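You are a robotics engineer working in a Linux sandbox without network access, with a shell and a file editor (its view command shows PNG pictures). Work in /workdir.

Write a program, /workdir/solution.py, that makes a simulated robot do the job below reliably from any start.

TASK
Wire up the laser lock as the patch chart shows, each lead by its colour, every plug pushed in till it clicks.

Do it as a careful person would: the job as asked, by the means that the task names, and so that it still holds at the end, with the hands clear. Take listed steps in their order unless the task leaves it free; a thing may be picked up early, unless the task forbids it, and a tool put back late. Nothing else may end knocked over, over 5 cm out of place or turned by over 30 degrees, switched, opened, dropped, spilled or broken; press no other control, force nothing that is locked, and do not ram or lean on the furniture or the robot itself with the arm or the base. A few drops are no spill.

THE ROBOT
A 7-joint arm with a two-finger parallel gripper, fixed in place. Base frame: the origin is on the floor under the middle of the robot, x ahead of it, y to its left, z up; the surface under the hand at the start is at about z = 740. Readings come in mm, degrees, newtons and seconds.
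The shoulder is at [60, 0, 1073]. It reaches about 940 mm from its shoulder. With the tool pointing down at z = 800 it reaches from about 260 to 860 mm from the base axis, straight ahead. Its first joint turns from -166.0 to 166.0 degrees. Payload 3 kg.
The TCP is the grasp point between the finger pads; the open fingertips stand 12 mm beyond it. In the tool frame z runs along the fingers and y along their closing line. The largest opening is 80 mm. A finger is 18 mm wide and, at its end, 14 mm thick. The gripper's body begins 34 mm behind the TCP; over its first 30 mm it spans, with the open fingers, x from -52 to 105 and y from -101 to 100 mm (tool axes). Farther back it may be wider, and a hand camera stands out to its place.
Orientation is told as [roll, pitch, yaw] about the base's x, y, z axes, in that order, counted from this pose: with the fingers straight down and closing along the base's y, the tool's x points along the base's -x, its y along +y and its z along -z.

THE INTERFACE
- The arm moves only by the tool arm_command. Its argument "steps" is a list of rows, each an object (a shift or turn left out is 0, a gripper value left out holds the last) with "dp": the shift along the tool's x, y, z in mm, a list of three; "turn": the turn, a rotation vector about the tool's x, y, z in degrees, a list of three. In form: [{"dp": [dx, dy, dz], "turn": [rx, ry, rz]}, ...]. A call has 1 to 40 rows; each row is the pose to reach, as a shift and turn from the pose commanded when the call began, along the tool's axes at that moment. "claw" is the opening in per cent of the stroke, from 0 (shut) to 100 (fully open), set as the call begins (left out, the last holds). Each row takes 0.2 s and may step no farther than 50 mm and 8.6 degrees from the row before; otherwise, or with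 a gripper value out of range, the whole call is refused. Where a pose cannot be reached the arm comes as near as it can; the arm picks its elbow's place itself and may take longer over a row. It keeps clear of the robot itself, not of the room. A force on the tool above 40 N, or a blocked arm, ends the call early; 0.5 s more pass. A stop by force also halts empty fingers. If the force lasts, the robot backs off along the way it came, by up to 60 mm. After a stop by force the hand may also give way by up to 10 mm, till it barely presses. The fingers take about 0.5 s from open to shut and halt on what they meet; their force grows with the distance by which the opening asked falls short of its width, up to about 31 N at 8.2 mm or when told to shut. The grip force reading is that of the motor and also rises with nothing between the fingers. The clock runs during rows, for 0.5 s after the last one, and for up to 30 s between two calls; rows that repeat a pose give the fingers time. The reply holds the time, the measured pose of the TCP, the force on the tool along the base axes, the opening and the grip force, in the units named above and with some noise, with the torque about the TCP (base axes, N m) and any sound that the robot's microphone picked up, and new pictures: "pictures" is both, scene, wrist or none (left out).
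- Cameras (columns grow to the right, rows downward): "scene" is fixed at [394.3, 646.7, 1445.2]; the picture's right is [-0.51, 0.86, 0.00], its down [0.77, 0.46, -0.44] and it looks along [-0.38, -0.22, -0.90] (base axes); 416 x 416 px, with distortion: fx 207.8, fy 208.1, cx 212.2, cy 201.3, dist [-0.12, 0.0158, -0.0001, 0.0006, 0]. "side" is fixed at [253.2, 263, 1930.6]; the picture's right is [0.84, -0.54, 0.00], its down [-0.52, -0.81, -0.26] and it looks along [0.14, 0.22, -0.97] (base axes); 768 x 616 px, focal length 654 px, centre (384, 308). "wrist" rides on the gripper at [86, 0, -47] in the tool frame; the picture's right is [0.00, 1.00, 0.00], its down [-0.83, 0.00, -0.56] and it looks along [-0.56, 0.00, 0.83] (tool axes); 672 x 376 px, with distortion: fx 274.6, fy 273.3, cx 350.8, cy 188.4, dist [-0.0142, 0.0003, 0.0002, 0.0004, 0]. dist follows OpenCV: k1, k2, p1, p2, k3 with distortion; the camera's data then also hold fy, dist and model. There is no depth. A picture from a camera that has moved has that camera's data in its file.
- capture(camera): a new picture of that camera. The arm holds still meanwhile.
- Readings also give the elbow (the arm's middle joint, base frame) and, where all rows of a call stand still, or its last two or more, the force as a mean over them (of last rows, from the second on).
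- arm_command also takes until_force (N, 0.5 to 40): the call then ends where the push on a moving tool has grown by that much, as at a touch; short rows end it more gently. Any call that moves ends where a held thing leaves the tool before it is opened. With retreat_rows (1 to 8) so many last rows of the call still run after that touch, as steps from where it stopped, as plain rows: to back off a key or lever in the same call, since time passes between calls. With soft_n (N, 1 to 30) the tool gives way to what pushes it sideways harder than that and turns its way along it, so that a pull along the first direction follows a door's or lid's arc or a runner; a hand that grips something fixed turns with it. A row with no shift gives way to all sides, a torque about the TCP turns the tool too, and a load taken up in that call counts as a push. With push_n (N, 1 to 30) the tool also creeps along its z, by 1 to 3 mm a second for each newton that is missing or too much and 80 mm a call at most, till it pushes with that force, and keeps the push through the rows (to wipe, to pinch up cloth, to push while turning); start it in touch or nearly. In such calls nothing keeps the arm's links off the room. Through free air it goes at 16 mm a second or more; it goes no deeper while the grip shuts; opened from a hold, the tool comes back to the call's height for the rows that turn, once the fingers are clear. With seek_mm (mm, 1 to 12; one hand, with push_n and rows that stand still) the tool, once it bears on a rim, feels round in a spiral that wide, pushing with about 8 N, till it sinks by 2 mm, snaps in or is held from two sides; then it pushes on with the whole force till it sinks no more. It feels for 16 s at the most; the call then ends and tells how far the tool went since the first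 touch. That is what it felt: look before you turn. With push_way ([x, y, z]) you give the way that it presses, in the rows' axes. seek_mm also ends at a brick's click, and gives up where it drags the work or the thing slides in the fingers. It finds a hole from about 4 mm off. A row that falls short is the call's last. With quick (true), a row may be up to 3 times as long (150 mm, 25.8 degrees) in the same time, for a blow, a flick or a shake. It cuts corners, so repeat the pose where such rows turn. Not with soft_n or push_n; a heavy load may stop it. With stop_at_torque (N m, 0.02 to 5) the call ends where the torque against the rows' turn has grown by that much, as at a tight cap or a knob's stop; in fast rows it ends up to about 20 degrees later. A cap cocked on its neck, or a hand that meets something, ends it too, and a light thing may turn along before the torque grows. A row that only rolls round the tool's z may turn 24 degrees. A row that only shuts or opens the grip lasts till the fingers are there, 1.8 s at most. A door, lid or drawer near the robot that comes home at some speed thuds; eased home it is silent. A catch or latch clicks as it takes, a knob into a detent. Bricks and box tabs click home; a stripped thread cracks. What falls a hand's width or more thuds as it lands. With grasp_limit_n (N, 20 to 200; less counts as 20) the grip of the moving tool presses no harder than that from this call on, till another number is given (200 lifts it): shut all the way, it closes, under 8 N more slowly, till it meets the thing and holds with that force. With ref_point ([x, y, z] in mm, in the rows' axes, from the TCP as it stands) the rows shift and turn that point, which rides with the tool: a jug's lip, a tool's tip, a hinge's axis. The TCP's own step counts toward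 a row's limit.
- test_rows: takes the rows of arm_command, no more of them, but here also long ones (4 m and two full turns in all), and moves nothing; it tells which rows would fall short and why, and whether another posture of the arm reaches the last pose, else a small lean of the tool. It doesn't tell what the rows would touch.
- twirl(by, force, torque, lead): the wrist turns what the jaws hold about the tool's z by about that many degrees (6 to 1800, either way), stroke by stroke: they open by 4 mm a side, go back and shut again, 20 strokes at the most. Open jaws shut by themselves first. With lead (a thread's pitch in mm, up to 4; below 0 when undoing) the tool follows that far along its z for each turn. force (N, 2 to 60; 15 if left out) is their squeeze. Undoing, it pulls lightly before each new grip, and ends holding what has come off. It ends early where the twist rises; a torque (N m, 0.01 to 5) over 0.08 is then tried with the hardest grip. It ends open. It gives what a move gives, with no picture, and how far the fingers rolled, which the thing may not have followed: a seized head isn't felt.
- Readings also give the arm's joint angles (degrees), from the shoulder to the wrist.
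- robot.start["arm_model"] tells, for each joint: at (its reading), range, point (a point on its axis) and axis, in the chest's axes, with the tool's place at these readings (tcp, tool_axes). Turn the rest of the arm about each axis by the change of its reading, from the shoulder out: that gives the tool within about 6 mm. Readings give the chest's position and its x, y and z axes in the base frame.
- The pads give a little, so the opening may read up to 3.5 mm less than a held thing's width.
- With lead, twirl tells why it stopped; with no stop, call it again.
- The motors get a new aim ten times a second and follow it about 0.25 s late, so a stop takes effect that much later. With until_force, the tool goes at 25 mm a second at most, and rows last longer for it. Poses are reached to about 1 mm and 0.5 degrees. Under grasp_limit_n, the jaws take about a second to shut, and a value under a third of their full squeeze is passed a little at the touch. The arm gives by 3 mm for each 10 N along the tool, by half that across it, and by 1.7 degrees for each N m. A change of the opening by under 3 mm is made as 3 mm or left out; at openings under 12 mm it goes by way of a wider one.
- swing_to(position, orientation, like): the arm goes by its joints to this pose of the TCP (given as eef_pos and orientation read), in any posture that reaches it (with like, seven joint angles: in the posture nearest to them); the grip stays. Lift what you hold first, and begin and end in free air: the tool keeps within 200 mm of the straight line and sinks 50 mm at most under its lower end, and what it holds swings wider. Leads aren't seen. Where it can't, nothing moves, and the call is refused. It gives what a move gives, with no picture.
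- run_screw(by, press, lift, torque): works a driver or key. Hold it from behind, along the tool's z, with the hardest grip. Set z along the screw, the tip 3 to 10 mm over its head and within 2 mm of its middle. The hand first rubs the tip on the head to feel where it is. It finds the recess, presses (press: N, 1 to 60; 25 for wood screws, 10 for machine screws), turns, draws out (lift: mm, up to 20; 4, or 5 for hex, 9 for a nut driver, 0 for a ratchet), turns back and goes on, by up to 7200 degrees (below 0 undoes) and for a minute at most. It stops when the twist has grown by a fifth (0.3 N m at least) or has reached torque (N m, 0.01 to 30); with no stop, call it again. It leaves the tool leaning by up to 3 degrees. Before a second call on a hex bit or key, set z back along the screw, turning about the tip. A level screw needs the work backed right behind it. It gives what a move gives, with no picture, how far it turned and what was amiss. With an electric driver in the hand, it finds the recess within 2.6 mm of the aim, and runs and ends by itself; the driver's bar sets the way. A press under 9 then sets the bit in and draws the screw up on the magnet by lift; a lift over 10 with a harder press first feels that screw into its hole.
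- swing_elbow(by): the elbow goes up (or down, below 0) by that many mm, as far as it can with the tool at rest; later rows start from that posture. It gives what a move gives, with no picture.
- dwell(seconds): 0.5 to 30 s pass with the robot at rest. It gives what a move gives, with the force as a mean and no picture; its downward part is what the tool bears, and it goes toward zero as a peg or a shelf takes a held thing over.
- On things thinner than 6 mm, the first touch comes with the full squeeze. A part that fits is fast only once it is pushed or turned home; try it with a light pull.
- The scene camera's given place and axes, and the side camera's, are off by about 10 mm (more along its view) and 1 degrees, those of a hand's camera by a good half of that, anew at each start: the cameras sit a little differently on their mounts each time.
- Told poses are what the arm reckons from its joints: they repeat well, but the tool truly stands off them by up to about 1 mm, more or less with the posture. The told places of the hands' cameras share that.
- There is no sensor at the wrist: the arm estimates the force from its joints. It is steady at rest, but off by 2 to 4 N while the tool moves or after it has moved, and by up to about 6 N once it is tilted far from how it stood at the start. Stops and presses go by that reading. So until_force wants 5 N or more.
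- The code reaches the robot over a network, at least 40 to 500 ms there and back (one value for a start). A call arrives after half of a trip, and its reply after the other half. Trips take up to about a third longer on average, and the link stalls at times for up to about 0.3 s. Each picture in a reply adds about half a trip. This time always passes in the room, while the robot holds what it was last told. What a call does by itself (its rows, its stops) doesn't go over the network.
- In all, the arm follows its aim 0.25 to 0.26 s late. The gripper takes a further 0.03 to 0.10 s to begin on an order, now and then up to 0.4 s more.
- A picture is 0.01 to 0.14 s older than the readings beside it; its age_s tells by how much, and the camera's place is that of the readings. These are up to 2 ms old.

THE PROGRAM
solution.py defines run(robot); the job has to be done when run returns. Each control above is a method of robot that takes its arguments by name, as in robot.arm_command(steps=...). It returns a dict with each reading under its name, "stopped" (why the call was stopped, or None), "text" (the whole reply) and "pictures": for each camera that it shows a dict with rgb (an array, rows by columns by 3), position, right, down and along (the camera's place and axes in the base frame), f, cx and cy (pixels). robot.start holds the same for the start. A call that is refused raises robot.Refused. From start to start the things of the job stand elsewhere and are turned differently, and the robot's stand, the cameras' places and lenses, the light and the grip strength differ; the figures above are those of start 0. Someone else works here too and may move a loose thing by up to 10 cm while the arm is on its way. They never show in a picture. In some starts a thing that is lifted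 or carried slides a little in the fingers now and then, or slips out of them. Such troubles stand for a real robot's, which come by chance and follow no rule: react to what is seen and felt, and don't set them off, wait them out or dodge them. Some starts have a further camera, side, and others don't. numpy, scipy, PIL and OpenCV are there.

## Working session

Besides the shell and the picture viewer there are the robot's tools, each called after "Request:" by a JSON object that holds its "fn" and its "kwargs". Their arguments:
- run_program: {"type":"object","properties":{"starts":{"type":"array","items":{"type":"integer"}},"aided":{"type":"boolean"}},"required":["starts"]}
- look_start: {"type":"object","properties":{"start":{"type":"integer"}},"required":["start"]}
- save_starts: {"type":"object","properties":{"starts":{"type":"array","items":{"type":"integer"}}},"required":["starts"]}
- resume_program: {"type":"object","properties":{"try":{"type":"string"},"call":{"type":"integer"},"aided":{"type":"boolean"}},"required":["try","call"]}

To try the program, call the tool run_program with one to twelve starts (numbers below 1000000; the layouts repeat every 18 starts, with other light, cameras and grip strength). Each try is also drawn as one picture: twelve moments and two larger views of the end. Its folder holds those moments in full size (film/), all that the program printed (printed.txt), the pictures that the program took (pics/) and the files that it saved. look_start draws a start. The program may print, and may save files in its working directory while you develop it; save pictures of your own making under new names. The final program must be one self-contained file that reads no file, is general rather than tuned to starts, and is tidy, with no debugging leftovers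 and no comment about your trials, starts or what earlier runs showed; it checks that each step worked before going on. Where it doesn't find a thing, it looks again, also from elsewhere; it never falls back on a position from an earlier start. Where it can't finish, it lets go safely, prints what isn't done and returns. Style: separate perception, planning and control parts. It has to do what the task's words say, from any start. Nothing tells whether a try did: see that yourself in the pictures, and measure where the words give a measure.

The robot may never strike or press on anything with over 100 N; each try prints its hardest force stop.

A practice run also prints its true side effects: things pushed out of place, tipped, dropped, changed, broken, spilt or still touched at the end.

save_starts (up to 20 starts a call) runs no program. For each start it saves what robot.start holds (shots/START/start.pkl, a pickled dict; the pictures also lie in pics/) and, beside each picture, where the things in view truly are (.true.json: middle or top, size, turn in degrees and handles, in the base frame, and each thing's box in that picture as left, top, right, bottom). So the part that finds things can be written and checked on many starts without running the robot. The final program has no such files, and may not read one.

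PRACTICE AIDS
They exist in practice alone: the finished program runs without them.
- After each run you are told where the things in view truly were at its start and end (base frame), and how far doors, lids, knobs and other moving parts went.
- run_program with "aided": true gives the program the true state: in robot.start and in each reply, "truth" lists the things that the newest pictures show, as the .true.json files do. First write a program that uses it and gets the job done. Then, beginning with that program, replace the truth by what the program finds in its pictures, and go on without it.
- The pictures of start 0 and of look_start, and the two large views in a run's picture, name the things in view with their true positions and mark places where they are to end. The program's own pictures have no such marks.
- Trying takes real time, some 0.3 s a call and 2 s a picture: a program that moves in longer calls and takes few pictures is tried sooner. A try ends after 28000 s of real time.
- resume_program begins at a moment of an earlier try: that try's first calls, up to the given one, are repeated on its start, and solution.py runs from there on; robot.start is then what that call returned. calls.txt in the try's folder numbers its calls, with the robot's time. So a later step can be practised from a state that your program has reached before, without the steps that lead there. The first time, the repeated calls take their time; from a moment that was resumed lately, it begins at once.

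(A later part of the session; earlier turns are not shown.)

```bash
cd /workdir && cat src/40_plan.py
```

```text
# ======================================================================================
# Planning: grasps, carries and rakes
# ======================================================================================

# The hand holds a plug leaning forward, so that its body clears the boxes when the plug goes in,
# and with the very tips of its fingers, so that they can pass over cords that lie beside the plug.
GRIP_TILT, GRIP_BACK, GRIP_RISE = 21.0, 10.5, 10.4      # the TCP lies behind and over the plug's origin
GRIP_OPENING = 21.0
HANG_H = 410.0                                          # at this height the far plug hangs free
DROOP = 53.0                                            # how far behind the TCP the cord then hangs
MIN_EASE = 5.0
RAKE_SCATTER = grid([-40, -22], [20, 0], [0, 11], 5, 5).reshape(-1, 2)  # where a plug ends, about its aim
LAY_SCATTER = grid([-26, -42], [13, 0], [0, 11], 5, 7).reshape(-1, 2)

ARCH = 4                                                # so many poses of a second plug's path lead up to its top

# A carry without a socket only lays its lead down in a better place; from the table it takes the plug backward.
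# One with a second posture changes to that at the top of its arch.
Carry = namedtuple("Carry", "plug socket grasp path posture cost far_plug second_posture", defaults=[None])
Rake = namedtuple("Rake", "plug on_cord opening start stroke posture cost roomy")


def fingertip_drop(tilt):
    """How far the fingers' lowest edge lies under the TCP."""
    return 12 * np.cos(np.radians(tilt)) + 9 * np.sin(np.radians(tilt))


def grip_pose(at, yaw, pitch=0.0):
    """The hand's pose when it holds a plug that lies so."""
    position = at - GRIP_BACK * heading(yaw, pitch) + GRIP_RISE * heading(yaw, pitch + 90)
    return np.array([*position, yaw, GRIP_TILT + pitch, 0])


def socket_pose(socket, lean, roll, short=0.0):
    """The hand's pose, leaning further and rolled about the plug, when that is `short` mm from home."""
    pose = grip_pose(np.array([0, -SEATED - short, 0]), 90.0) + [0, 0, 0, 0, lean, 0]
    turn = Rotation.from_euler("y", roll, degrees=True).as_matrix()
    return hand_pose(socket + turn @ pose[:3], turn @ hand_axes(pose))


def hover_poses(grasp):
    """Two poses over a grasp from which the hand camera sees the plug well."""
    return [at_height(shifted(grasp, -20 * heading(grasp[3])), 140), at_height(grasp, 58)]


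def colour_of(socket):
    return next(colour for colour, pair in PAIRS.items() if socket in pair)


def other_socket(socket):
    return sum(PAIRS[colour_of(socket)]) - socket


def under_loop(points, colour, margin=35):
    """Whether the loop that a lead makes between its sockets comes to lie over these points."""
    low, high = sorted(SOCKET_U[PAIRS[colour]])
    return (np.abs(points[..., 0] - (low + high) / 2) < (high - low) / 2 + margin) \
        & (points[..., 1] > 0.28 * (high - low) - 182 - margin / 3)


class Planner:
    """Chooses the next move from the plugs and cords that lie on the table and the sockets that are filled."""

    def __init__(self, kinematics, sockets):
        self.kinematics, self.sockets = kinematics, sockets
        leans, self.rolls = zip(*map(self._attitude, sockets))
        self.leans = {colour: max(leans[socket] for socket in pair) for colour, pair in PAIRS.items()}
        self.plugs, self.cords, self.filled = [], {}, set()
        self.setbacks = []                      # what was tried, on which colour, and where
        self.barred = []                        # a path's first pose, and a pose that the arm can't reach from there

    # ---- what is known

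    def note_setback(self, what, plug):
        self.setbacks.append((what, plug.colour, plug.at))

    def forget_setbacks(self):
        self.setbacks, self.barred = [], []

    def _setbacks(self, what, plug, within=30):
        return sum(kind == what and colour == plug.colour and np.linalg.norm(at - plug.at) < within
                   for kind, colour, at in self.setbacks)

    def filled_of(self, colour):
        return [socket for socket in PAIRS[colour] if socket in self.filled]

    def _covered(self, points, margin=35):
        """Whether any of these points lies under a finished lead."""
        return any(under_loop(points, colour, margin).any() for colour in COLOURS if len(self.filled_of(colour)) == 2)

    def _to_other_cords(self, points, colour):
        return np.min([tree.query(points[..., :2])[0] for other, tree in self.cords.items() if other != colour], axis=0)

    def _obstacles(self, plug, filled):
        """All other plugs as balls, with the first stretch of cord of those that are in."""
        balls = [plug_balls(other.at, other.yaw, other.pitch) for other in self.plugs
                 if other.colour != plug.colour or np.linalg.norm(other.at - plug.at) > 25]
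        for socket in self.sockets[sorted(filled)]:
            balls += [plug_balls(seated_plug(socket), 90), [[*(socket - [0, 42, 1]), 2]]]
        return np.vstack(balls + [np.zeros((0, 4))])

    def _crowding(self, spot, colour, scatter=LAY_SCATTER):
        """How much a plug that is aimed at this spot stands to be hemmed in or to reach the table's edge."""
        spots = spot[:2] + scatter
        others = np.array([other.at[:2] for other in self.plugs if other.colour != colour] + [[np.inf, 0]])
        by_plug = np.linalg.norm((spots[:, None] - others) / [55, 32], axis=2).min(axis=1) < 1
        return np.mean(6 * by_plug + 3 * (self._to_other_cords(spots, colour) < 14)
                       + 8 * (spots[:, 1] < -242) + 5 * (spots[:, 1] > -125))

    # ---- poses and paths

    def _attitude(self, socket):
        """The least further tilt, and roll toward the shoulder, with which the arm reaches a socket."""
        attitudes = np.array([[0, 0], [2, 3], [4, 6], [6, 8], [7, 10]]) * [1, np.sign(self.kinematics.shoulder[0] - socket[0])]
        eases = [self.kinematics.best_posture([socket_pose(socket, *attitude, short) for short in (40, -8)])[1]
                 for attitude in attitudes]
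        return attitudes[np.argmax(np.minimum(eases, 12))]

    def at_socket(self, socket, short=0.0):
        return socket_pose(self.sockets[socket], self.leans[colour_of(socket)], self.rolls[socket], short)

    def entry_path(self, socket):
        """From over the cords in front of a socket to just before it."""
        before = self.at_socket(socket, 18)
        return [shifted(before, [0, -22, 38]), shifted(before, [0, -3, 14]), before]

    def grasp(self, plug, filled=None, backward=False):
        """The pose that takes this plug without touching anything else, or None."""
        balls = self._obstacles(plug, self.filled if filled is None else filled)
        body = plug.at - np.outer([0, 8, 16], heading(plug.yaw))
        lowest = 4.5 if self._to_other_cords(body, plug.colour).min() < 14 else 1.5
        if backward:
            plug = plug._replace(at=plug.at - 14.5 * heading(plug.yaw, plug.pitch), yaw=plug.yaw + 180, pitch=-plug.pitch)
        yaw = self.kinematics.wrist_yaw(plug.yaw, plug.at)
        wound = yaw < self.kinematics.azimuth(plug.at) - 85             # the last joint is near its stop
        for twist in (12, 6, 0) if wound else (0, -6, 6, -12, 12):
            pose = grip_pose(plug.at, yaw, plug.pitch)
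            pose[3:5] += twist, self.leans[plug.colour]
            pose[2] = max(pose[2], fingertip_drop(pose[4]) + lowest)
            if room_to_boxes(pose[None, :3], hand_axes([pose]), GRIP_OPENING) > 4 and all(
                    room_to_balls(shifted(pose, rise * UP), GRIP_OPENING, balls) > 0.5 for rise in (0, 15, 30)):
                return pose
        return None

    def _feasible(self, start, path, opening=13, room=2.5):
        """The posture for coming down to a start and going on along a path, and a cost for its lack of ease."""
        poses = spread([start, *path], 20)
        barred = any(np.linalg.norm(first[:3] - start[:3]) < 20 and (np.abs(poses - pose) < 35).all(axis=1).any()
                     for first, pose in self.barred)
        if barred or room_to_boxes(poses[:, :3], hand_axes(poses), opening) < room:
            return None, np.inf
        posture, ease = self.kinematics.best_posture([*hover_poses(start), start, *path])
        return (posture, max(0, 15 - ease) / 8) if ease > MIN_EASE else (None, np.inf)

    def _lifting(self, grasp, onward=-100):
        """Raise a lead till it hangs, going `onward` along the hand's heading, and end where the arm moves easily."""
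        spot = grasp[:2] + onward * heading(grasp[3])[:2]
        out = np.array([spot[0], np.clip(spot[1], -205, -170)]) - self.kinematics.shoulder[:2]
        out *= np.clip(np.linalg.norm(out), 400, 660) / np.linalg.norm(out)
        return [shifted(grasp, 25 * UP), np.array([*(self.kinematics.shoulder[:2] + out), HANG_H, grasp[3], 6, 0])]

    def _laying(self, landing, end, yaw):
        """Set a hanging lead's far plug down at the landing and draw the lead out toward an end pose."""
        line = np.r_[end[:2] - landing[:2], 0]
        length = np.linalg.norm(line)
        held = max(yaw, self.kinematics.azimuth(landing) - 75)          # the last joint turns little farther
        aside = DROOP * (heading(held) - heading(yaw))
        stages = ((DROOP, HANG_H, 0, 6), (DROOP, 332, 0, 6), (110, 334, 0, 6), (180, 300, 0, 6),
                  (255, 250, 0, 8), (300, 190, 0.3, 10), (length, 135, 0.85, 15))
        return [np.array([*(landing + line * min(1, along / length) + aside * (1 - turned))[:2], h,
                          held + turned * (end[3] - held), tilt, 0]) for along, h, turned, tilt in stages]

    def second_path(self, grasp, socket):
        """An arch over the plug that is in, which keeps the cord off the table till its loop is set down."""
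        fixed, target = self.sockets[other_socket(socket)], self.sockets[socket]
        out = grasp[:2] - fixed[:2]
        top = 50 + np.sqrt(np.clip(225 ** 2 - (target[0] - fixed[0]) ** 2, 0, 170 ** 2))
        return [shifted(grasp, 25 * UP),
                np.array([fixed[0] + 0.72 * out[0], min(0.8 * out[1], -135), 150, grasp[3], 12, 0]),
                np.array([fixed[0] + 0.3 * out[0], -130, 230, (grasp[3] + 90) / 2, 8, 0]),
                np.array([target[0], -120, top, 90, 10, 0]),
                np.array([target[0], -105, 115, 90, 15, 0]), *self.entry_path(socket)]

    # ---- carries

    def _arch(self, plug, grasp, socket):
        """The carry of a lead's second plug from a grasp to a socket, or None."""
        path = self.second_path(grasp, socket)
        posture, cost = self._feasible(grasp, path)
        if posture is not None:
            return Carry(plug, socket, grasp, path, posture, cost, None)
        posture, cost = self._feasible(grasp, path[:ARCH])
        if posture is not None:
            top = self.kinematics.follow(posture[None], spread([*hover_poses(grasp), *path[:ARCH]], 50, 10))[0][0]
            second, ease = self.kinematics.best_posture(path[ARCH - 1:], top)
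            between = self.kinematics.follow(np.linspace(top, second, 8), np.tile(path[ARCH - 1], (2, 1)))[1]
            if min(ease, between.min()) > MIN_EASE:
                return Carry(plug, socket, grasp, path, posture, cost + 1, None, second)
        return None

    def _landings(self, colour):
        """Ways to lay a lead out from one of its sockets: cost, socket, landing and far plug, cheapest first."""
        ways = []
        for socket, side, lane in product(PAIRS[colour], (-1, 1), (160, 175, 190, 205)):
            landing = self.sockets[socket] * [1, 0, 0] + [side * np.sqrt(350 ** 2 - lane ** 2), -lane, 0]
            spot = landing + [-side * 30, 15, PLUG_R]
            if -195 < landing[0] < 880:
                far = Plug(colour, spot, self.kinematics.wrist_yaw(90 - side * 105, spot), 0.0, 1.0)
                grasps = [grip_pose(spot + [0, -10, 0], far.yaw), grip_pose(spot + [-side * 20, -35, 0], far.yaw - side * 15)]
                usual, astray = (self._arch(far, grasp, other_socket(socket)) for grasp in grasps)
                crossed = side * (other_socket(socket) - socket) < 0
                cost = (usual.cost if usual else 20) + (astray.cost if astray else 2.5) + 1.2 * crossed
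                cost += self._crowding(spot, colour) + abs(lane - 182) / 80 + 2 * self._setbacks("landing", far)
                ways.append((cost, socket, landing, far))
        return sorted(ways, key=lambda way: way[0])

    def first_carry(self, plug, grasp):
        """The best way to put a loose lead's plug in, with the far plug left easy to take, or None."""
        trapped = self._covered(self.cords[plug.colour].data, 0)      # then the lead is drawn out rather than peeled up
        best = None
        for cost, socket, landing, far in self._landings(plug.colour):
            entry = self.entry_path(socket)
            laying = self._laying(landing, entry[0], near_angle(bearing(entry[0][:2] - landing[:2]), 90))
            for extra, onward in ((0, 40), (1, -100)) if trapped else ((0, -100),):
                if best is None or cost + extra < best.cost:
                    path = self._lifting(grasp, onward) + laying + entry
                    posture, strain = self._feasible(grasp, path)
                    if posture is not None and (best is None or cost + extra + strain < best.cost):
                        best = Carry(plug, socket, grasp, path, posture, cost + extra + strain, far)
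        return best

    def second_carry(self, plug):
        """The way to put a half-plugged lead's loose plug in, or None."""
        socket, = set(PAIRS[plug.colour]) - self.filled
        grasp = self.grasp(plug)
        return None if grasp is None or self._setbacks("grasp", plug) > 1 else self._arch(plug, grasp, socket)

    def relay(self, socket, aside):
        """The way to lay a half-plugged lead anew from its socket, or to lay it aside; or None."""
        plug = Plug(colour_of(socket), seated_plug(self.sockets[socket]), 90.0, 0.0, 1.0)
        drawn = self.at_socket(socket, 22)
        failed = self._setbacks("landing", plug, np.inf)
        carry = None if aside or failed % 3 == 0 < failed else self.first_carry(plug, drawn)
        return carry or next(self.lay_downs(plug, drawn), None)

    def unplugging(self, socket):
        """The way to lay a finished lead's plug down in front of its socket."""
        plug = Plug(colour_of(socket), seated_plug(self.sockets[socket]), 90.0, 0.0, 1.0)
        drawn = self.at_socket(socket, 22)
        path = [shifted(drawn, [0, -40, 15]), at_height(shifted(drawn, [0, -60, 0]), 36)]
        return Carry(plug, None, drawn, path, self.kinematics.best_posture([*hover_poses(drawn), drawn, *path])[0], 0.0, None)

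    # ---- moves that make a lead easier to take

    def lay_downs(self, plug, grasp, backward=False):
        """Ways to lay a lead out in the open, cheapest first.

        They leave the held plug easy to take, or the other one if it is held backward.
        """
        ways = []
        for u, lane, onward in product(range(-130, 830, 70), (150, 170, 190), (1,) if backward else (-1, 1)):
            far, near = np.array([[u, -lane, PLUG_R], [u + 320 * onward, -lane - 10, PLUG_R]])
            if -160 < near[0] < 850:
                costs = [self._crowding(far, plug.colour), self._crowding(near, plug.colour, RAKE_SCATTER)]
                ways.append((np.dot(costs, [1, 0.3] if backward else [0.3, 1]), far, near, onward))
        for cost, far, near, onward in sorted(ways, key=lambda way: way[0])[:30]:
            yaw = 180.0 if backward else 90.0 - 90 * onward
            end = grip_pose(near + 4 * UP, yaw) + [0, 0, 0, 0, self.leans[plug.colour], 0]
            path = self._lifting(grasp, 100 if backward else -100) + self._laying(far - [30 * onward, 0, 0], end, yaw)
            path.append(shifted(end, 15 * UP))
            posture, strain = self._feasible(grasp, path + [end])
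            again = grip_pose(far, 190) if backward else end
            if posture is not None and self._feasible(again, self._lifting(again))[0] is not None:
                yield Carry(plug, None, grasp, path, posture, cost + strain, Plug(plug.colour, far, 90.0 + 90 * onward, 0.0, 1.0))

    def turn_about(self, plug):
        """For a plug that can only be taken backward: lay its lead out so that its other plug is easy to take."""
        grasp = self.grasp(plug, backward=True)
        if grasp is None or self._setbacks("grasp", plug) > 1 or self._setbacks("turn", plug, np.inf) > 2 \
                or self._feasible(grasp, self._lifting(grasp, 100))[0] is None:
            return None
        carry = next(self.lay_downs(plug, grasp, backward=True), None)
        return carry and carry._replace(cost=3 + carry.cost + 5 * self._covered(plug.at))

    def _hooks(self, plug, clearance):
        """Ways to set a fingertip down between the panel and a plug, cheapest first: cost, opening and pose."""
        balls = self._obstacles(plug, self.filled)
        along = heading(plug.yaw)
        across = heading(near_angle(2 * (plug.yaw + 90), 180) / 2)      # square to the plug, toward the panel
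        ways = sorted((abs(turn) / 60 + (opening > 0) * 0.5 + (tilt - 20) / 20 + cost, turn, tilt, opening, edge, front, gap)
                      for turn in (0, -10, 10, -20, 20, -35, 35, -50, 50, -70, 70, -90, 90) for tilt in (20, 26, 30)
                      for opening, edge in ((0, (-14, 14)), (78, (39, 53)), (78, (-53, -39)))
                      for cost, front, gap in ((0, -17, 6), (0.4, -17, 4), (1, -17, 2), (1, 0, 9), (2, 10, 9)))
        for cost, turn, tilt, opening, edge, front, gap in ways:
            pose = np.array([0, 0, 0, bearing(across) + turn, tilt, 0])
            tip = np.array([[x, y, 12] for x in (-9, 9) for y in edge]) @ hand_axes(pose).T
            pose[:3] = plug.at + (front - (tip @ along).max()) * along + (gap - (tip @ across).min()) * across
            pose[2] = fingertip_drop(tilt) + clearance
            if (pose[3] > self.kinematics.azimuth(pose) - 100 and room_to_boxes(pose[None, :3], hand_axes([pose]), opening) > 0
                    and all(room_to_balls(shifted(pose, rise * UP), opening, balls) > 0 for rise in (0, 15, 30))):
                yield cost, opening, pose

    def _strokes(self, plug):
        """Shifts that bring a plug into the open, cheapest first, with their costs."""
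        others = np.array([other.at for other in self.plugs if other.colour != plug.colour]).reshape(-1, 3)
        strokes = []
        for lane, slant in product((135, 160, 185, 205), (-0.3, 0, 0.3)):
            shift = (lane + plug.at[1]) * np.array([slant, -1, 0])
            swept = plug.at - 20 * heading(plug.yaw) + np.linspace(0.1, 1, 12)[:, None] * shift
            if shift[1] < -30 and -200 < plug.at[0] + shift[0] < 880 and not self._covered(swept, 25):
                hit = np.exp(-np.sum(((others[:, None] - swept)[..., :2] / [45, 20]) ** 2, axis=2)).max(axis=1).sum()
                ploughed = np.mean(self._to_other_cords(swept, plug.colour) < 8)
                strokes.append((2 * hit + 4 * ploughed + self._crowding(plug.at + shift, plug.colour, RAKE_SCATTER) + abs(slant)
                                + abs(lane - 175) / 50, shift))
        checked = []
        for cost, shift in sorted(strokes, key=lambda stroke: stroke[0])[:5]:
            spot = plug.at + shift
            grasp = grip_pose(spot, self.kinematics.wrist_yaw(bearing(heading(plug.yaw) - [0, 0.5, 0]), spot))
            checked.append((cost + min(4, self._feasible(grasp, self._lifting(grasp))[1]), shift))
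        return sorted(checked, key=lambda stroke: stroke[0])

    def _catches(self, plug):
        """Places along the cord behind a plug, each given as if a plug lay there."""
        cord, spot = self.cords[plug.colour], plug.at[:2] - 24 * heading(plug.yaw)[:2]
        for reach in (55, 90, 125, 160):
            ring = cord.data[np.abs(np.linalg.norm(cord.data - plug.at[:2], axis=1) - reach) < 2]
            if len(ring):
                stretch = cord.data[cord.query_ball_point(ring[np.linalg.norm(ring - spot, axis=1).argmin()], 14)]
                ahead, spot = spot - stretch.mean(axis=0), stretch.mean(axis=0)
                along = np.linalg.svd(stretch - spot, full_matrices=False)[2][0]
                yaw = bearing(along * np.sign(along @ ahead))
                yield plug._replace(at=np.r_[spot, PLUG_R] + 26 * heading(yaw), yaw=yaw)

    def rake(self, plug, catch=None):
        """The best stroke that draws a plug into the open, by its boot or by a catch on its cord, or None."""
        on_cord, hooked = catch is not None, catch or plug
        tries = self._setbacks("rake", plug)
        if abs(heading(hooked.yaw)[0]) < 0.45 or tries > 2 + 2 * on_cord or self._setbacks("rake", plug, np.inf) > 7:
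            return None
        strokes, clearance = self._strokes(hooked)[:2], 0.4 if on_cord else 3
        for cost, opening, start in islice(self._hooks(hooked, clearance), 30 if strokes else 0):
            level = np.r_[start[:2], fingertip_drop(15) + clearance, start[3], 15, 0]
            for stroke_cost, shift in strokes:
                stroke = [shifted(level, shift * min(1, 45 / -shift[1])), shifted(level, shift)]
                posture, strain = self._feasible(start, stroke + [at_height(stroke[1], 100)], opening, -0.5)
                if posture is not None:
                    total = cost + stroke_cost + strain + 2 * tries + on_cord * (2 + np.linalg.norm(hooked.at - plug.at) / 60)
                    return Rake(plug, on_cord, opening, start, stroke, posture, total, cost < 1.3 and not on_cord)
        return None

    def in_the_way(self):
        """The fewest finished leads that have to come out again to uncover an end of a loose one."""
        done = [colour for colour in COLOURS if len(self.filled_of(colour)) == 2]
        places = [plug.at - 10 * heading(plug.yaw) for plug in self.plugs]
        places = places or [tree.data for colour, tree in self.cords.items() if colour not in done]
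        covers = [[colour for colour in done if under_loop(place, colour, 45).any()] for place in places]
        return min(filter(None, covers), key=len, default=[])

    # ---- the order of the leads

    def _takeable(self, colour):
        """The plugs of a loose lead that the hand can take and lift, with their grasps."""
        grasps = [(plug, self.grasp(plug)) for plug in self.plugs if plug.colour == colour and self._setbacks("grasp", plug) < 2]
        return [(plug, grasp) for plug, grasp in grasps
                if grasp is not None and self._feasible(grasp, self._lifting(grasp))[0] is not None]

    def _rakes(self, colour):
        return list(filter(None, (self.rake(plug) for plug in self.plugs if plug.colour == colour)))

    def _helper(self, colour, rakes):
        """The cheapest move that makes a lead easier to take, or None."""
        ends = [plug for plug in self.plugs if plug.colour == colour]
        moves = rakes + list(filter(None, map(self.turn_about, ends)))
        if not moves:
            moves = list(filter(None, (self.rake(plug, catch) for plug in ends for catch in self._catches(plug))))
        return min(moves, key=lambda move: move.cost, default=None)

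    def next_move(self):
        """The next move with the loose leads: a Carry, a Rake or None.

        The leads are taken from the table's edge inward, which clears the ground for the far plugs,
        except that none may be shut in under the loop of an earlier one.
        """
        loose = [colour for colour in COLOURS if not self.filled_of(colour) and any(p.colour == colour for p in self.plugs)]
        ends = {colour: [plug for plug in self.plugs if plug.colour == colour] for colour in loose}
        takeable, rakes = {colour: self._takeable(colour) for colour in loose}, lru_cache(self._rakes)
        helper = lru_cache(lambda colour: self._helper(colour, rakes(colour)))

        def shut_in(colour, by):
            """Whether a loop would cover a plug of a lead and leave it no other that is easy to get at."""
            def free(plug):
                return not self._covered(plug.at) and not under_loop(plug.at - 10 * heading(plug.yaw), by, 45)
            return (any(under_loop(plug.at - 10 * heading(plug.yaw), by, 45) and not self._covered(plug.at, 10)
                        for plug in ends[colour])
                    and not any(free(plug) and self.grasp(plug, self.filled | set(PAIRS[by])) is not None
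                                for plug, _ in takeable[colour])
                    and not any(free(rake.plug) and rake.roomy for rake in rakes(colour)))

        victims = {by: [colour for colour in loose if colour != by and shut_in(colour, by)] for by in loose}
        order = sorted((np.mean([plug.at[1] + 230 for plug in ends[colour]]) / 20
                        + 3 * self._setbacks("landing", ends[colour][0], np.inf)
                        + sum(12 if takeable[victim] else 4 for victim in victims[colour]), colour) for colour in loose)
        best, least = None, np.inf
        for rank, colour in order:
            if rank > least:
                break
            carries = [self.first_carry(plug, grasp) for plug, grasp in takeable[colour]]
            options = [(carry.cost + 2 * self._setbacks("grasp", carry.plug) + 3 * (1 - carry.plug.quality)
                        + 8 * self._covered(carry.plug.at), carry) for carry in carries if carry is not None]
            if all(self._covered(carry.plug.at) for _, carry in options) and helper(colour) is not None:
                options.append((4 + helper(colour).cost, helper(colour)))
            for cost, move in options:
                if rank + cost < least:
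                    best, least = move, rank + cost
        if isinstance(best, Carry) and best.socket is not None:
            rescues = [helper(colour) for colour in victims[best.plug.colour]]
            return min((move for move in rescues if move is not None), key=lambda move: move.cost, default=best)
        return best
```

```bash
cd /workdir && cat src/50_arm.py
```

```text
# ======================================================================================
# Control: the arm
# ======================================================================================

class Trouble(Exception):
    """A step did not work out; the caller looks again and tries something else."""


class Arm:
    """Moves the hand through poses given in a frame."""

    SAFE_H = 250

    def __init__(self, robot):
        self.robot, self.reply, self.opening = robot, robot.start, 80.0
        self.frame = self.kinematics = self.pose = None
        self.pops = 0                           # how often a plug was heard coming out of a socket
        self.use_frame(Frame())

    def use_frame(self, frame):
        self.frame, self.kinematics = frame, Kinematics(self.robot.start, frame)
        self.pose = self._measured(90)
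        self.pose[3] = self.kinematics.wrist_yaw(self.pose[3], self.pose)

    def _measured(self, yaw):
        axes = Rotation.from_euler("xyz", self.reply["orientation"], degrees=True).as_matrix() @ FINGERS_DOWN
        return hand_pose(self.frame.local(self.reply["eef_pos"]), self.frame.axes.T @ axes, yaw)

    @property
    def joints(self):
        return np.array(self.reply["joint angles"], float)

    @property
    def width(self):
        return self.reply["width"]

    force = property(lambda self: np.array(self.reply["contact_force"]) @ self.frame.axes)  # DEV
    @property
    def holding(self):
        """Whether the fingers are shut on something as thick as a plug."""
        return self.opening == 0 and 9 < self.width < 13.6

    def heard(self, sound):
        return sound in str(self.reply.get("heard"))

    def picture(self):
        """A picture from the hand camera, once the hand has come to rest."""
        self.move(self.pose, pictures="wrist")
        return self.reply["pictures"]["wrist"]

    def _settle(self, reply, goal, slack=5.0):
        """Note where a call has left the hand; tell whether that is its goal."""
        self.reply = reply
        self.pose = self._measured((goal[3] + self.pose[3]) / 2 if reply["stopped"] else goal[3])
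        self.pops += str(reply.get("heard")).count("pop")
        miss = self.pose - goal
        return not reply["stopped"] and np.linalg.norm(miss[:3]) < slack and np.abs(miss[3:]).max() < 0.6 * slack

    def _rows(self, poses):
        axes = hand_axes(self.pose)
        turns = Rotation.from_matrix(axes.T @ hand_axes(poses)).as_rotvec(degrees=True)
        for before, turn in zip(turns, turns[1:]):
            if np.linalg.norm(turn - before) > 180:         # go on past half a turn, not back the other way
                turn *= 1 - 360 / np.linalg.norm(turn)
        shifts = (poses[:, :3] - self.pose[:3]) @ axes
        return [{"dp": shift.tolist(), "turn": turn.tolist()} for shift, turn in zip(shifts, turns)]

    def shortfall(self, *corners):
        """The first pose along this path that the arm would fall short of, or None; nothing moves."""
        poses = np.vstack([spread(leg, 200, 50) for leg in zip([self.pose, *corners], corners)])[:40]
        short = re.search(r"short: row (\d+)", self.robot.test_rows(steps=self._rows(poses))["text"])
        return short and poses[int(short[1]) - 1]

    def move(self, *corners, step=40.0, turn=7.0, ramp=1, rest=0, opening=None, slack=5.0, **options):
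        """Go through these poses and rest for some rows; tell whether the hand arrived."""
        poses = spread([self.pose, *corners], step, turn, ramp)
        poses = np.vstack([poses] + [poses[-1]] * rest)
        if opening is not None:
            self.opening, options["claw"] = opening, opening / 0.8
        while len(poses):
            count = min(40, np.argmax(np.r_[np.abs(poses[:, 3] - self.pose[3]) > 165, True]))
            part, poses = poses[:count], poses[count:]
            try:
                reply = self.robot.arm_command(steps=self._rows(part), **options)
            except self.robot.Refused as refusal:
                raise Trouble(f"a move was refused: {refusal}") from None
            if not self._settle(reply, part[-1], slack):
                return False
        return True

    def grip(self, opening):
        self.move(self.pose, rest=2, opening=opening)

    def swing(self, pose, posture):
        axes = self.frame.axes @ hand_axes(pose) @ FINGERS_DOWN
        try:
            reply = self.robot.swing_to(position=self.frame.base(pose[:3]).tolist(), like=posture.tolist(),
                                        orientation=Rotation.from_matrix(axes).as_euler("xyz", degrees=True).tolist())
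        except self.robot.Refused:
            return False
        return self._settle(reply, pose)

    def change_posture(self, posture):
        """Take another posture in short swings, which keep the hand in its place."""
        pose, swings = self.pose, int(np.abs(posture - self.joints).max() / 18) + 1
        return all(self.swing(pose, like) for like in np.linspace(self.joints, posture, swings + 1)[1:])

    def _swing_is_clear(self, posture):
        tcp, axes, _, _ = self.kinematics.forward(np.linspace(self.joints, posture, 24))
        return room_to_boxes(tcp, axes, self.opening) > 25 and room_to_table(tcp, axes, self.opening) > 65

    def travel(self, pose, posture=None):
        """Bring the empty hand to a pose in free air, over the top where the direct swing isn't clear."""
        if posture is None:
            posture, ease = self.kinematics.best_posture([pose, pose], self.joints)
            if ease < 2:
                raise Trouble("a pose is out of reach")
        if self._swing_is_clear(posture) and self.swing(pose, posture):
            return
        above = at_height(pose, max(pose[2], self.SAFE_H))
        posture = self.kinematics.follow(posture[None], spread([pose, above]))[0][0]
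        self.move(at_height(self.pose, max(self.pose[2], self.SAFE_H)))
        if not (self._swing_is_clear(posture) and self.swing(above, posture)):
            middle = np.array([*(self.kinematics.shoulder[:2] + [0, 400]), 350, 90, 0, 0])
            if not (self.swing(middle, self.kinematics.best_posture([middle, middle])[0]) and self.swing(above, posture)):
                raise Trouble("the arm found no way to a pose")
        if pose[2] < above[2] and not self.move(pose):
            raise Trouble("the arm fell short of a pose")
```

```bash
cd /workdir && cat src/60_job.py
```

```text
# ======================================================================================
# Control: the job
# ======================================================================================

class Job:
    """Looks, plans and acts, one plug at a time, till every socket is filled."""

    ROUNDS = 70
    SAG = 1.3                                   # the hand sinks by this much as it pushes
    PIN_SEARCH = (0, 3, -3, 5.5, -5.5, -8)      # lifts that bring the pin of a plug held askew to its hole

    def __init__(self, robot):
        self.robot, self.arm = robot, Arm(robot)
        self.calibration = self.planner = None
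        self.overviews = []                     # the table views of the last survey
        self.far_plugs = {}                     # where the loose plug of a half-plugged lead should lie
        self.unsure = set()                     # filled sockets whose plugs may have been tugged

    # ---- finding the boxes

    def find_bench(self):
        """Find the boxes roughly from afar, then measure the sockets with the hand camera."""
        table_z = self.robot.start["chest position"][2] - SHOULDER_H
        fixed = [name for name in self.robot.start["pictures"] if name != "wrist"]
        pictures = [self.robot.start["pictures"][name] for name in fixed]
        for azimuth, margin in ((None, 0.1), (45, 0.08), (0, 0.06), (90, 0.04), (-45, 0.02), (135, 0), (-90, 0)):
            if azimuth is not None:
                self.arm.use_frame(Frame())
                pose = np.array([*(self.arm.kinematics.shoulder + 430 * heading(azimuth) + 150 * UP), azimuth, -5, 0])
                self.arm.swing(pose, self.arm.kinematics.best_posture([pose, pose])[0])
                pictures = [self.arm.picture()] + [self.robot.capture(camera=name)["pictures"][name] for name in fixed]
            guesses = guess_benches([View(picture, Frame()) for picture in pictures], table_z)
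            sure = guesses and guesses[0][0] > max([0.3] + [score + margin for score, _ in guesses[1:]])
            if sure and self.calibrate(guesses[0][1]):
                self.planner = Planner(self.arm.kinematics, self.calibration.sockets)
                return
        raise Trouble("the sockets were not found")

    def pictures_from(self, poses):
        """Pictures from those of these poses that the arm can take."""
        for pose in poses:
            try:
                self.arm.travel(np.array(pose, float))
            except Trouble:
                continue
            yield self.arm.picture()

    def calibrate(self, frame):
        self.arm.use_frame(frame)
        pictures = list(self.pictures_from([u, -130, 180, 90, 0, 0] for u in (170, 500)))
        self.calibration = match_socket_row(pictures, frame)
        if self.calibration is None:
            return False
        self.calibration.add(pictures)
        self.arm.use_frame(self.calibration.frame)
        for picture in self.pictures_from(socket_view_poses()):
            self.calibration.add([picture])
        sound = self.calibration.finish()
        self.arm.use_frame(self.calibration.frame)
        return sound

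    # ---- looking at the leads

    def table_view(self, picture):
        return TableView(self.calibration.view(picture), self.arm.pose, self.arm.width,
                         self.calibration.sockets[sorted(self.planner.filled)])

    def loose_colours(self):
        return [colour for colour in COLOURS if len(self.planner.filled_of(colour)) < 2]

    def survey(self, places, height=290, keep=False):
        """Look down on the table at these places along it and note the plugs and cords, anew or besides those known."""
        arm, planner = self.arm, self.planner
        if arm.opening < 70:
            arm.move(arm.pose, opening=80)
        places = sorted(places, reverse=bool(arm.pose[0] > 340))
        poses = [overhead_pose(arm.kinematics, np.array([*place, 0.0]), height) for place in places]
        views = [self.table_view(picture) for picture in self.pictures_from(pose for pose in poses if pose is not None)]
        found = [plug for view in views for colour in self.loose_colours() for plug in find_plugs(view, colour)]
        self.overviews = views + (self.overviews if keep else [])
        planner.plugs = distinct(found + (planner.plugs if keep else []))
        planner.cords = {colour: KDTree(np.vstack([view.cord(colour) for view in self.overviews] + [np.zeros((0, 2))]))
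                         for colour in COLOURS}

    def survey_table(self, again):
        """Look over the whole table, from other places when looking again, and once more if a plug is missing."""
        for look in (again, again + 1):
            places = (-20, 340, 700) if not look else np.array([-90, 170, 440, 720]) + (look * 37) % 90
            self.survey([(u, -105) for u in places], 290 - 20 * (look % 3), keep=look > again)
            if len(self.planner.plugs) >= len(SOCKETS) - len(self.planner.filled):
                break

    def find_again(self, plug):
        """From over a plug, find it and its neighbours anew; gives that view and the plug."""
        view = self.table_view(self.arm.picture())
        found = [other for colour in self.loose_colours() for other in find_plugs(view, colour)]
        alike = [other for other in found if other.colour == plug.colour and np.linalg.norm(other.at - plug.at) < 25
                 and abs(near_angle(other.yaw - plug.yaw, 0)) < 35]
        plug = max(alike + [refit_plug(view, plug)], key=lambda sighting: sighting.quality)
        if plug.quality < 0.42:
            raise Trouble(f"the {plug.colour} plug is not where it was")
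        near = distinct([plug._replace(quality=1.0)] + found)
        self.planner.plugs = near + [old for old in self.planner.plugs if all(
            new.colour != old.colour or np.linalg.norm(new.at - old.at) > 25 for new in near)]
        return view, plug

    # ---- handling plugs

    def grasp_for(self, plug, carry):
        grasp = self.planner.grasp(plug, backward=carry.socket is None)
        if grasp is None:
            raise Trouble(f"no room for the hand at the {plug.colour} plug")
        grasp[3] = near_angle(grasp[3], self.arm.pose[3])
        return grasp

    def reaches(self, start, *path):
        """Ask the arm whether it gets to a start and along a path from there, and remember where it doesn't."""
        short = self.arm.shortfall(start, *path)
        if short is not None:
            print("  barred", short.round())  # DEV
            self.planner.barred.append((start, short))
        return short is None

    def pick(self, carry):
        """Take a plug from the table."""
        arm = self.arm
        self.planner.note_setback("grasp", carry.plug)
        arm.travel(hover_poses(carry.grasp)[0], carry.posture)
        high, plug = self.find_again(carry.plug)
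        grasp = self.grasp_for(plug, carry)
        if not self.reaches(grasp, *carry.path[:None if carry.second_posture is None else ARCH]):
            self.planner.setbacks.pop()
            raise Trouble(f"the arm would not get through with the {plug.colour} plug")
        arm.move(at_height(grasp, 130), opening=GRIP_OPENING)
        if not arm.move(hover_poses(grasp)[1], rest=1, pictures="wrist"):
            raise Trouble("the hand met something on its way down")
        low = self.table_view(arm.reply["pictures"]["wrist"])
        unmoved = np.linalg.norm(plug.at - carry.plug.at) < 7
        over = sorted(self.overviews, key=lambda view: np.linalg.norm(view.view.eye - plug.at))[:int(unmoved)]
        plug = measure_plug([high, low] + over, plug)
        print("  measured", plug.colour, plug.at.round(1), round(plug.yaw), round(plug.pitch, 1), round(plug.quality, 2), unmoved)  # DEV
        if plug.quality < 0.15:
            raise Trouble(f"the {plug.colour} plug has moved or is covered")
        if plug.at[2] < PLUG_R + 1.2 and abs(plug.pitch) < 4:
            plug = plug._replace(at=np.r_[plug.at[:2], PLUG_R], pitch=0.0)
        grasp = self.grasp_for(plug, carry)
        arm.move(shifted(grasp, 16 * UP), rest=1)
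        arm.move(grasp, step=3, until_force=10)
        if arm.pose[2] > grasp[2] + 1.5 or np.linalg.norm(arm.pose[:2] - grasp[:2]) > 3:
            raise Trouble(f"the fingers did not get down to the {plug.colour} plug")
        arm.grip(0)
        print("  gripped", arm.width, grasp[2].round(1), (arm.pose - grasp).round(1), arm.force.round(1))  # DEV
        if not arm.holding or arm.width < 10.6:
            raise Trouble(f"the fingers did not close on the {plug.colour} plug alone")
        self.planner.setbacks.pop()

    def carry_along(self, *corners, slack=30.0, **options):
        arrived = self.arm.move(*corners, slack=slack, **options)
        if not self.arm.holding:
            raise Trouble("the plug slipped out of the fingers")
        if not arrived:
            raise Trouble("the arm did not get through with the plug")

    def lay_out(self, path):
        """Lift a lead till it hangs, still its far plug by two dabs on the table, and draw the lead out."""
        self.carry_along(*path[:2], step=22, ramp=6)
        self.carry_along(path[2], step=30, ramp=6, rest=1)
        self.carry_along(path[3], step=15, ramp=2, rest=3)
        self.carry_along(shifted(path[3], 15 * UP), step=1.2)
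        self.carry_along(path[3], step=3, rest=2)
        self.carry_along(*path[4:], step=18, ramp=2)

    def centring(self, socket):
        """Look at the held plug before a socket; gives the shift of the hand that lines the plug's back up with it."""
        before = self.planner.at_socket(socket, 18)
        self.carry_along(before, step=8, rest=1, slack=4, pictures="wrist")
        expected = seated_plug(self.calibration.sockets[socket]) - [0, 18 + BODY_LENGTH, 0]
        back = plug_back(self.calibration.view(self.arm.reply["pictures"]["wrist"]), expected)
        return (self.arm.pose[:3] - before[:3] + expected - back) * [0.5, 0, 1] + self.SAG * UP

    def draw_back(self, to):
        """Take the held plug straight back from a socket, and then over to a pose before it."""
        here = self.arm.pose
        self.carry_along(shifted(here, [0, min(0, to[1] - here[1]), 0]), to, step=4, rest=1)

    def touch(self, start):
        """Go gently on from a pose before a socket till the pin touches; gives how far that is."""
        self.draw_back(start)
        self.arm.move(shifted(start, [0, 14, 0]), step=0.8, until_force=8)
        print("  touch", round(start[2], 1), round(self.arm.pose[1] - start[1], 1), self.arm.reply.get("heard"))  # DEV
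        return self.arm.pose[1] - start[1]

    def seek_hole(self, near):
        """Touch a socket higher and lower than a pose before it; gives the start from which the pin goes deepest."""
        starts = [shifted(near, lift * UP) for lift in self.PIN_SEARCH]
        depths = [self.touch(start) for start in starts]
        if max(depths) < np.median(depths) + 0.65:
            raise Trouble("the pin did not find its hole")
        return starts[np.argmax(depths)]

    def push_in(self, socket):
        """Feel the held plug's pin into a socket, which lets the hand set the plug level, and push till it clicks."""
        arm = self.arm
        for attempt in range(3):
            shift = self.centring(socket)
            near, home = (shifted(self.planner.at_socket(socket, short), shift) for short in (14, -7 - 2 * attempt))
            self.touch(self.seek_hole(near) if attempt else near)
            if not arm.heard("snap"):
                arm.move(np.r_[near[0], arm.pose[1] + 1.5, near[2:]], home, step=2, until_force=24)
            print("  push", socket, attempt, shift.round(1), arm.reply.get("heard"), (arm.pose - self.planner.at_socket(socket))[:3].round(1), arm.force.round(1), arm.width)  # DEV
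            if arm.heard("snap"):
                return
            self.draw_back(self.planner.at_socket(socket, 24))
        raise Trouble(f"the plug did not click into {list(SOCKETS)[socket]}")

    def put_down(self, carry):
        """Lay a plug that is still in the hand back on the table, so that it can be taken anew."""
        arm = self.arm
        if arm.pose[2] < 100 and arm.pose[1] > -70:
            arm.move(shifted(arm.pose, [0, -20, 0]), shifted(arm.pose, [0, -50, 70]), step=15)
        ways = islice(self.planner.lay_downs(carry.plug, arm.pose), 6 if carry.far_plug else 0)
        path = next((way.path for way in ways if arm.shortfall(*way.path) is None), None)
        with suppress(Trouble):
            if path is not None:
                self.lay_out(path)
            else:
                here = np.argmin([np.linalg.norm(pose[:3] - arm.pose[:3]) for pose in carry.path])
                self.carry_along(*carry.path[here::-1], step=22)
        if arm.holding:
            arm.move(at_height(arm.pose, 19), step=4, until_force=8)

    def let_go(self):
        """Open the fingers a little and take the hand straight up."""
        arm = self.arm
        arm.grip(max(GRIP_OPENING + 2, arm.width + 6) if arm.width < 70 else 80)
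        back = np.array([0, -12 if arm.pose[1] > -60 else 0, 0])
        if arm.pose[2] < 150:
            arm.move(shifted(arm.pose, 22 * UP + back / 2), at_height(shifted(arm.pose, back), 150))

    def convey(self, carry):
        """Take the held plug along its path, and remember where the arm doesn't get through."""
        arm = self.arm
        try:
            if carry.second_posture is not None:
                self.carry_along(*carry.path[:ARCH], step=25, ramp=2)
                arm.change_posture(carry.second_posture)
                print("  reposture", arm.joints.round(), carry.second_posture.round())  # DEV
                self.carry_along(*carry.path[ARCH - 1:], step=25, ramp=2)
            elif carry.far_plug is None:
                self.carry_along(*carry.path, step=25, ramp=2)
            else:
                self.lay_out(carry.path)
        except Trouble:
            if arm.holding:
                self.planner.barred.append((carry.grasp, arm.pose))
            raise

    def deliver(self, carry):
        """Bring the held plug to its socket and push it home, or set it down if it has no socket."""
        arm, colour = self.arm, carry.plug.colour
        try:
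            self.convey(carry)
            if carry.socket is None:
                arm.move(shifted(arm.pose, -15 * UP), step=4, until_force=8)
            else:
                self.push_in(carry.socket)
                self.planner.filled.add(carry.socket)
                self.far_plugs[colour] = carry.far_plug
                print(f"{colour} plug clicked into {list(SOCKETS)[carry.socket]}")
                print("  at", arm.reply["time_s"])  # DEV
        except Trouble:
            if arm.holding:
                self.put_down(carry)
            raise
        self.let_go()

    def take_seated(self, socket, posture=None):
        """Shut the fingers on the plug in a socket; tell whether there is one."""
        arm, home = self.arm, self.planner.at_socket(socket)
        over = shifted(home, [0, -6, 30])
        if posture is not None or abs(arm.pose[0] - home[0]) > 100 or abs(arm.pose[3] - 90) > 10:
            arm.travel(hover_poses(home)[0], posture)
        arm.move(at_height(over, 120), over, opening=GRIP_OPENING)
        if not arm.move(home, step=4, until_force=10):
            raise Trouble(f"the fingers came down on something at {list(SOCKETS)[socket]}")
        arm.grip(0)
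        if not arm.holding:
            self.planner.filled.discard(socket)
        return arm.holding

    def press_home(self, socket):
        """Make sure by feel that a socket holds its plug, all the way in."""
        if self.take_seated(socket):
            self.arm.move(self.planner.at_socket(socket, -8), step=2, until_force=20)
        print("  pressed", socket, self.arm.width, self.arm.reply.get("heard"), (self.arm.pose - self.planner.at_socket(socket))[:3].round(1))  # DEV
        self.unsure.discard(socket)
        self.let_go()

    def pull_out(self, socket, carry):
        """Draw the plug out of a socket and take it along a carry."""
        arm, colour = self.arm, colour_of(socket)
        if carry is None:
            raise Trouble(f"no other way to lay the {colour} lead")
        if not self.take_seated(socket, carry.posture):
            raise Trouble(f"the {colour} plug was not in its socket")
        self.unsure.add(socket)
        if not self.reaches(carry.grasp, *carry.path):
            raise Trouble(f"the arm would not get through with the {colour} plug")
        pops = arm.pops
        arm.move(carry.grasp, step=2)
        arm.pops = pops + (not arm.holding)     # without the plug in hand, the socket has to be looked at
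        print("  pulled", socket, carry.socket, arm.reply.get("heard"), arm.width, arm.reply["stopped"])  # DEV
        if arm.holding:
            self.planner.filled.discard(socket)
            self.unsure.discard(socket)
        self.deliver(carry)

    def lay_anew(self, colour):
        """Pull a half-plugged lead out again and lay it so that its loose plug lands somewhere better."""
        socket, = self.planner.filled_of(colour)
        if self.far_plugs.get(colour) is not None:
            self.planner.note_setback("landing", self.far_plugs[colour])
        self.pull_out(socket, self.planner.relay(socket, aside=False))

    def take_out(self, colour):
        """Take a finished lead out again and lay it aside."""
        print(f"the {colour} lead comes out again, as it shuts another one in")
        first, second = PAIRS[colour]
        self.pull_out(first, self.planner.unplugging(first))
        self.pull_out(second, self.planner.relay(second, aside=True))

    def rake(self, rake):
        """Draw a plug away from the panel with a fingertip."""
        arm, planner, plug = self.arm, self.planner, rake.plug
        planner.note_setback("rake", plug)
        arm.travel(hover_poses(rake.start)[0], rake.posture)
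        if not rake.on_cord:
            plug = self.find_again(plug)[1]
            rake = planner.rake(plug)
        if rake is None:
            raise Trouble(f"no room for a finger behind the {plug.colour} plug")
        if not self.reaches(rake.start, *rake.stroke):
            raise Trouble(f"the arm would not get behind the {plug.colour} plug")
        arm.move(at_height(rake.start, 130), rest=1, opening=rake.opening)
        if not arm.move(shifted(rake.start, 16 * UP), step=5, rest=1, until_force=8):
            raise Trouble(f"the finger met something on its way behind the {plug.colour} plug")
        arm.move(rake.start, step=3, until_force=8)
        print("  rake", plug.colour, rake.on_cord, plug.at.round(), round(plug.yaw), rake.opening, rake.start.round(), rake.stroke[1][:2].round(), (arm.pose - rake.start)[:3].round(1))  # DEV
        stuck = max(0.0, arm.pose[2] - rake.start[2])
        arm.move(*[shifted(pose, stuck * UP) for pose in rake.stroke], step=5, turn=2, until_force=12)
        arm.move(shifted(arm.pose, [0, 6, 0]), shifted(arm.pose, [0, 14, 25]), at_height(arm.pose, 150))

    # ---- the whole

    def finish_lead(self, colour):
        """Put the second plug of a lead in."""
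        far = self.far_plugs.get(colour)
        for again in range(0 if far is None else -1, 2):
            if again < 0:
                self.survey([(far.at[0], -150)])
            else:
                self.survey_table(again)
            loose = [plug for plug in self.planner.plugs if plug.colour == colour]
            if loose:
                break
        print("  far plug", None if far is None else far.at[:2].round(), [(p.at[:2].round(), round(p.yaw), round(p.quality, 2)) for p in loose])  # DEV
        carry = self.planner.second_carry(loose[0]) if loose else None
        if carry is None:
            self.lay_anew(colour)
        else:
            self.pick(carry)
            self.deliver(carry)

    def start_lead(self, again):
        """Put the first plug of a loose lead in, or make room for that."""
        planner = self.planner
        self.survey_table(again)
        move = planner.next_move()
        note("plan", (planner.plugs, move, set(planner.filled)))  # DEV
        if isinstance(move, Rake):
            self.rake(move)
        elif move is not None:
            if move.socket is None:
                planner.note_setback("turn", move.plug)
            self.pick(move)
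            self.deliver(move)
        else:
            planner.forget_setbacks()
            covers = planner.in_the_way() if again > 1 else []
            if not covers:
                raise Trouble("no plug can be taken")
            for colour in covers:
                self.take_out(colour)

    def inspect(self):
        """Look along the panels, and feel at every socket that ought to be filled but shows its hole."""
        if self.arm.opening < 70:
            self.arm.move(self.arm.pose, opening=80)
        places = sorted((60, 240, 440, 620), reverse=bool(self.arm.pose[0] > 340))
        pictures = self.pictures_from([u, -110, 170, 90, 0, 0] for u in places)
        holes = set().union(*map(self.calibration.open_sockets, pictures))
        print("  holes", sorted(holes), "missed", sorted(set(range(16)) - holes - self.planner.filled))  # DEV
        for socket in sorted(holes & self.planner.filled):
            self.press_home(socket)

    def step(self, again):
        """Do the next thing that is needed; tell whether all is done."""
        filled = self.planner.filled
        half = [colour for colour in COLOURS if len(self.planner.filled_of(colour)) == 1]
        if self.arm.pops:
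            print("a plug was heard coming out")
            self.arm.pops, self.unsure = 0, set(filled)
            self.inspect()
        elif half:
            self.finish_lead(half[again % len(half)])
        elif len(filled) < len(SOCKETS):
            self.start_lead(again)
        elif self.unsure:
            for socket in sorted(self.unsure):
                self.press_home(socket)
        else:
            self.inspect()
            return len(filled) == len(SOCKETS)
        return False

    def wire(self):
        """Work on till all is done or nothing helps any more; tell which."""
        failures = 0
        for _ in range(self.ROUNDS):
            try:
                if self.step(failures):
                    return True
                failures = 0
            except (Trouble, self.robot.Refused) as trouble:
                print(f"trying again: {trouble}")
                print("  at", self.arm.reply["time_s"])  # DEV
                failures += 1
                self.let_go()
                if failures > 7:
                    break
        return False


def run(robot):
    job = Job(robot)
    try:
        job.find_bench()
        note("cal", (job.calibration.frame.origin, job.calibration.frame.yaw, job.calibration.mount, job.calibration.sockets))  # DEV
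        if job.wire():
            print("all eight leads are in, and every plug has clicked")
            return
    except (Trouble, robot.Refused) as trouble:
        print(f"stopped: {trouble}")
    filled = job.planner.filled if job.planner else set()
    print("not plugged in:", ", ".join(name for socket, name in enumerate(SOCKETS) if socket not in filled) or "none")
    print("not checked:", ", ".join(list(SOCKETS)[socket] for socket in sorted(job.unsure & filled)) or "none")
```

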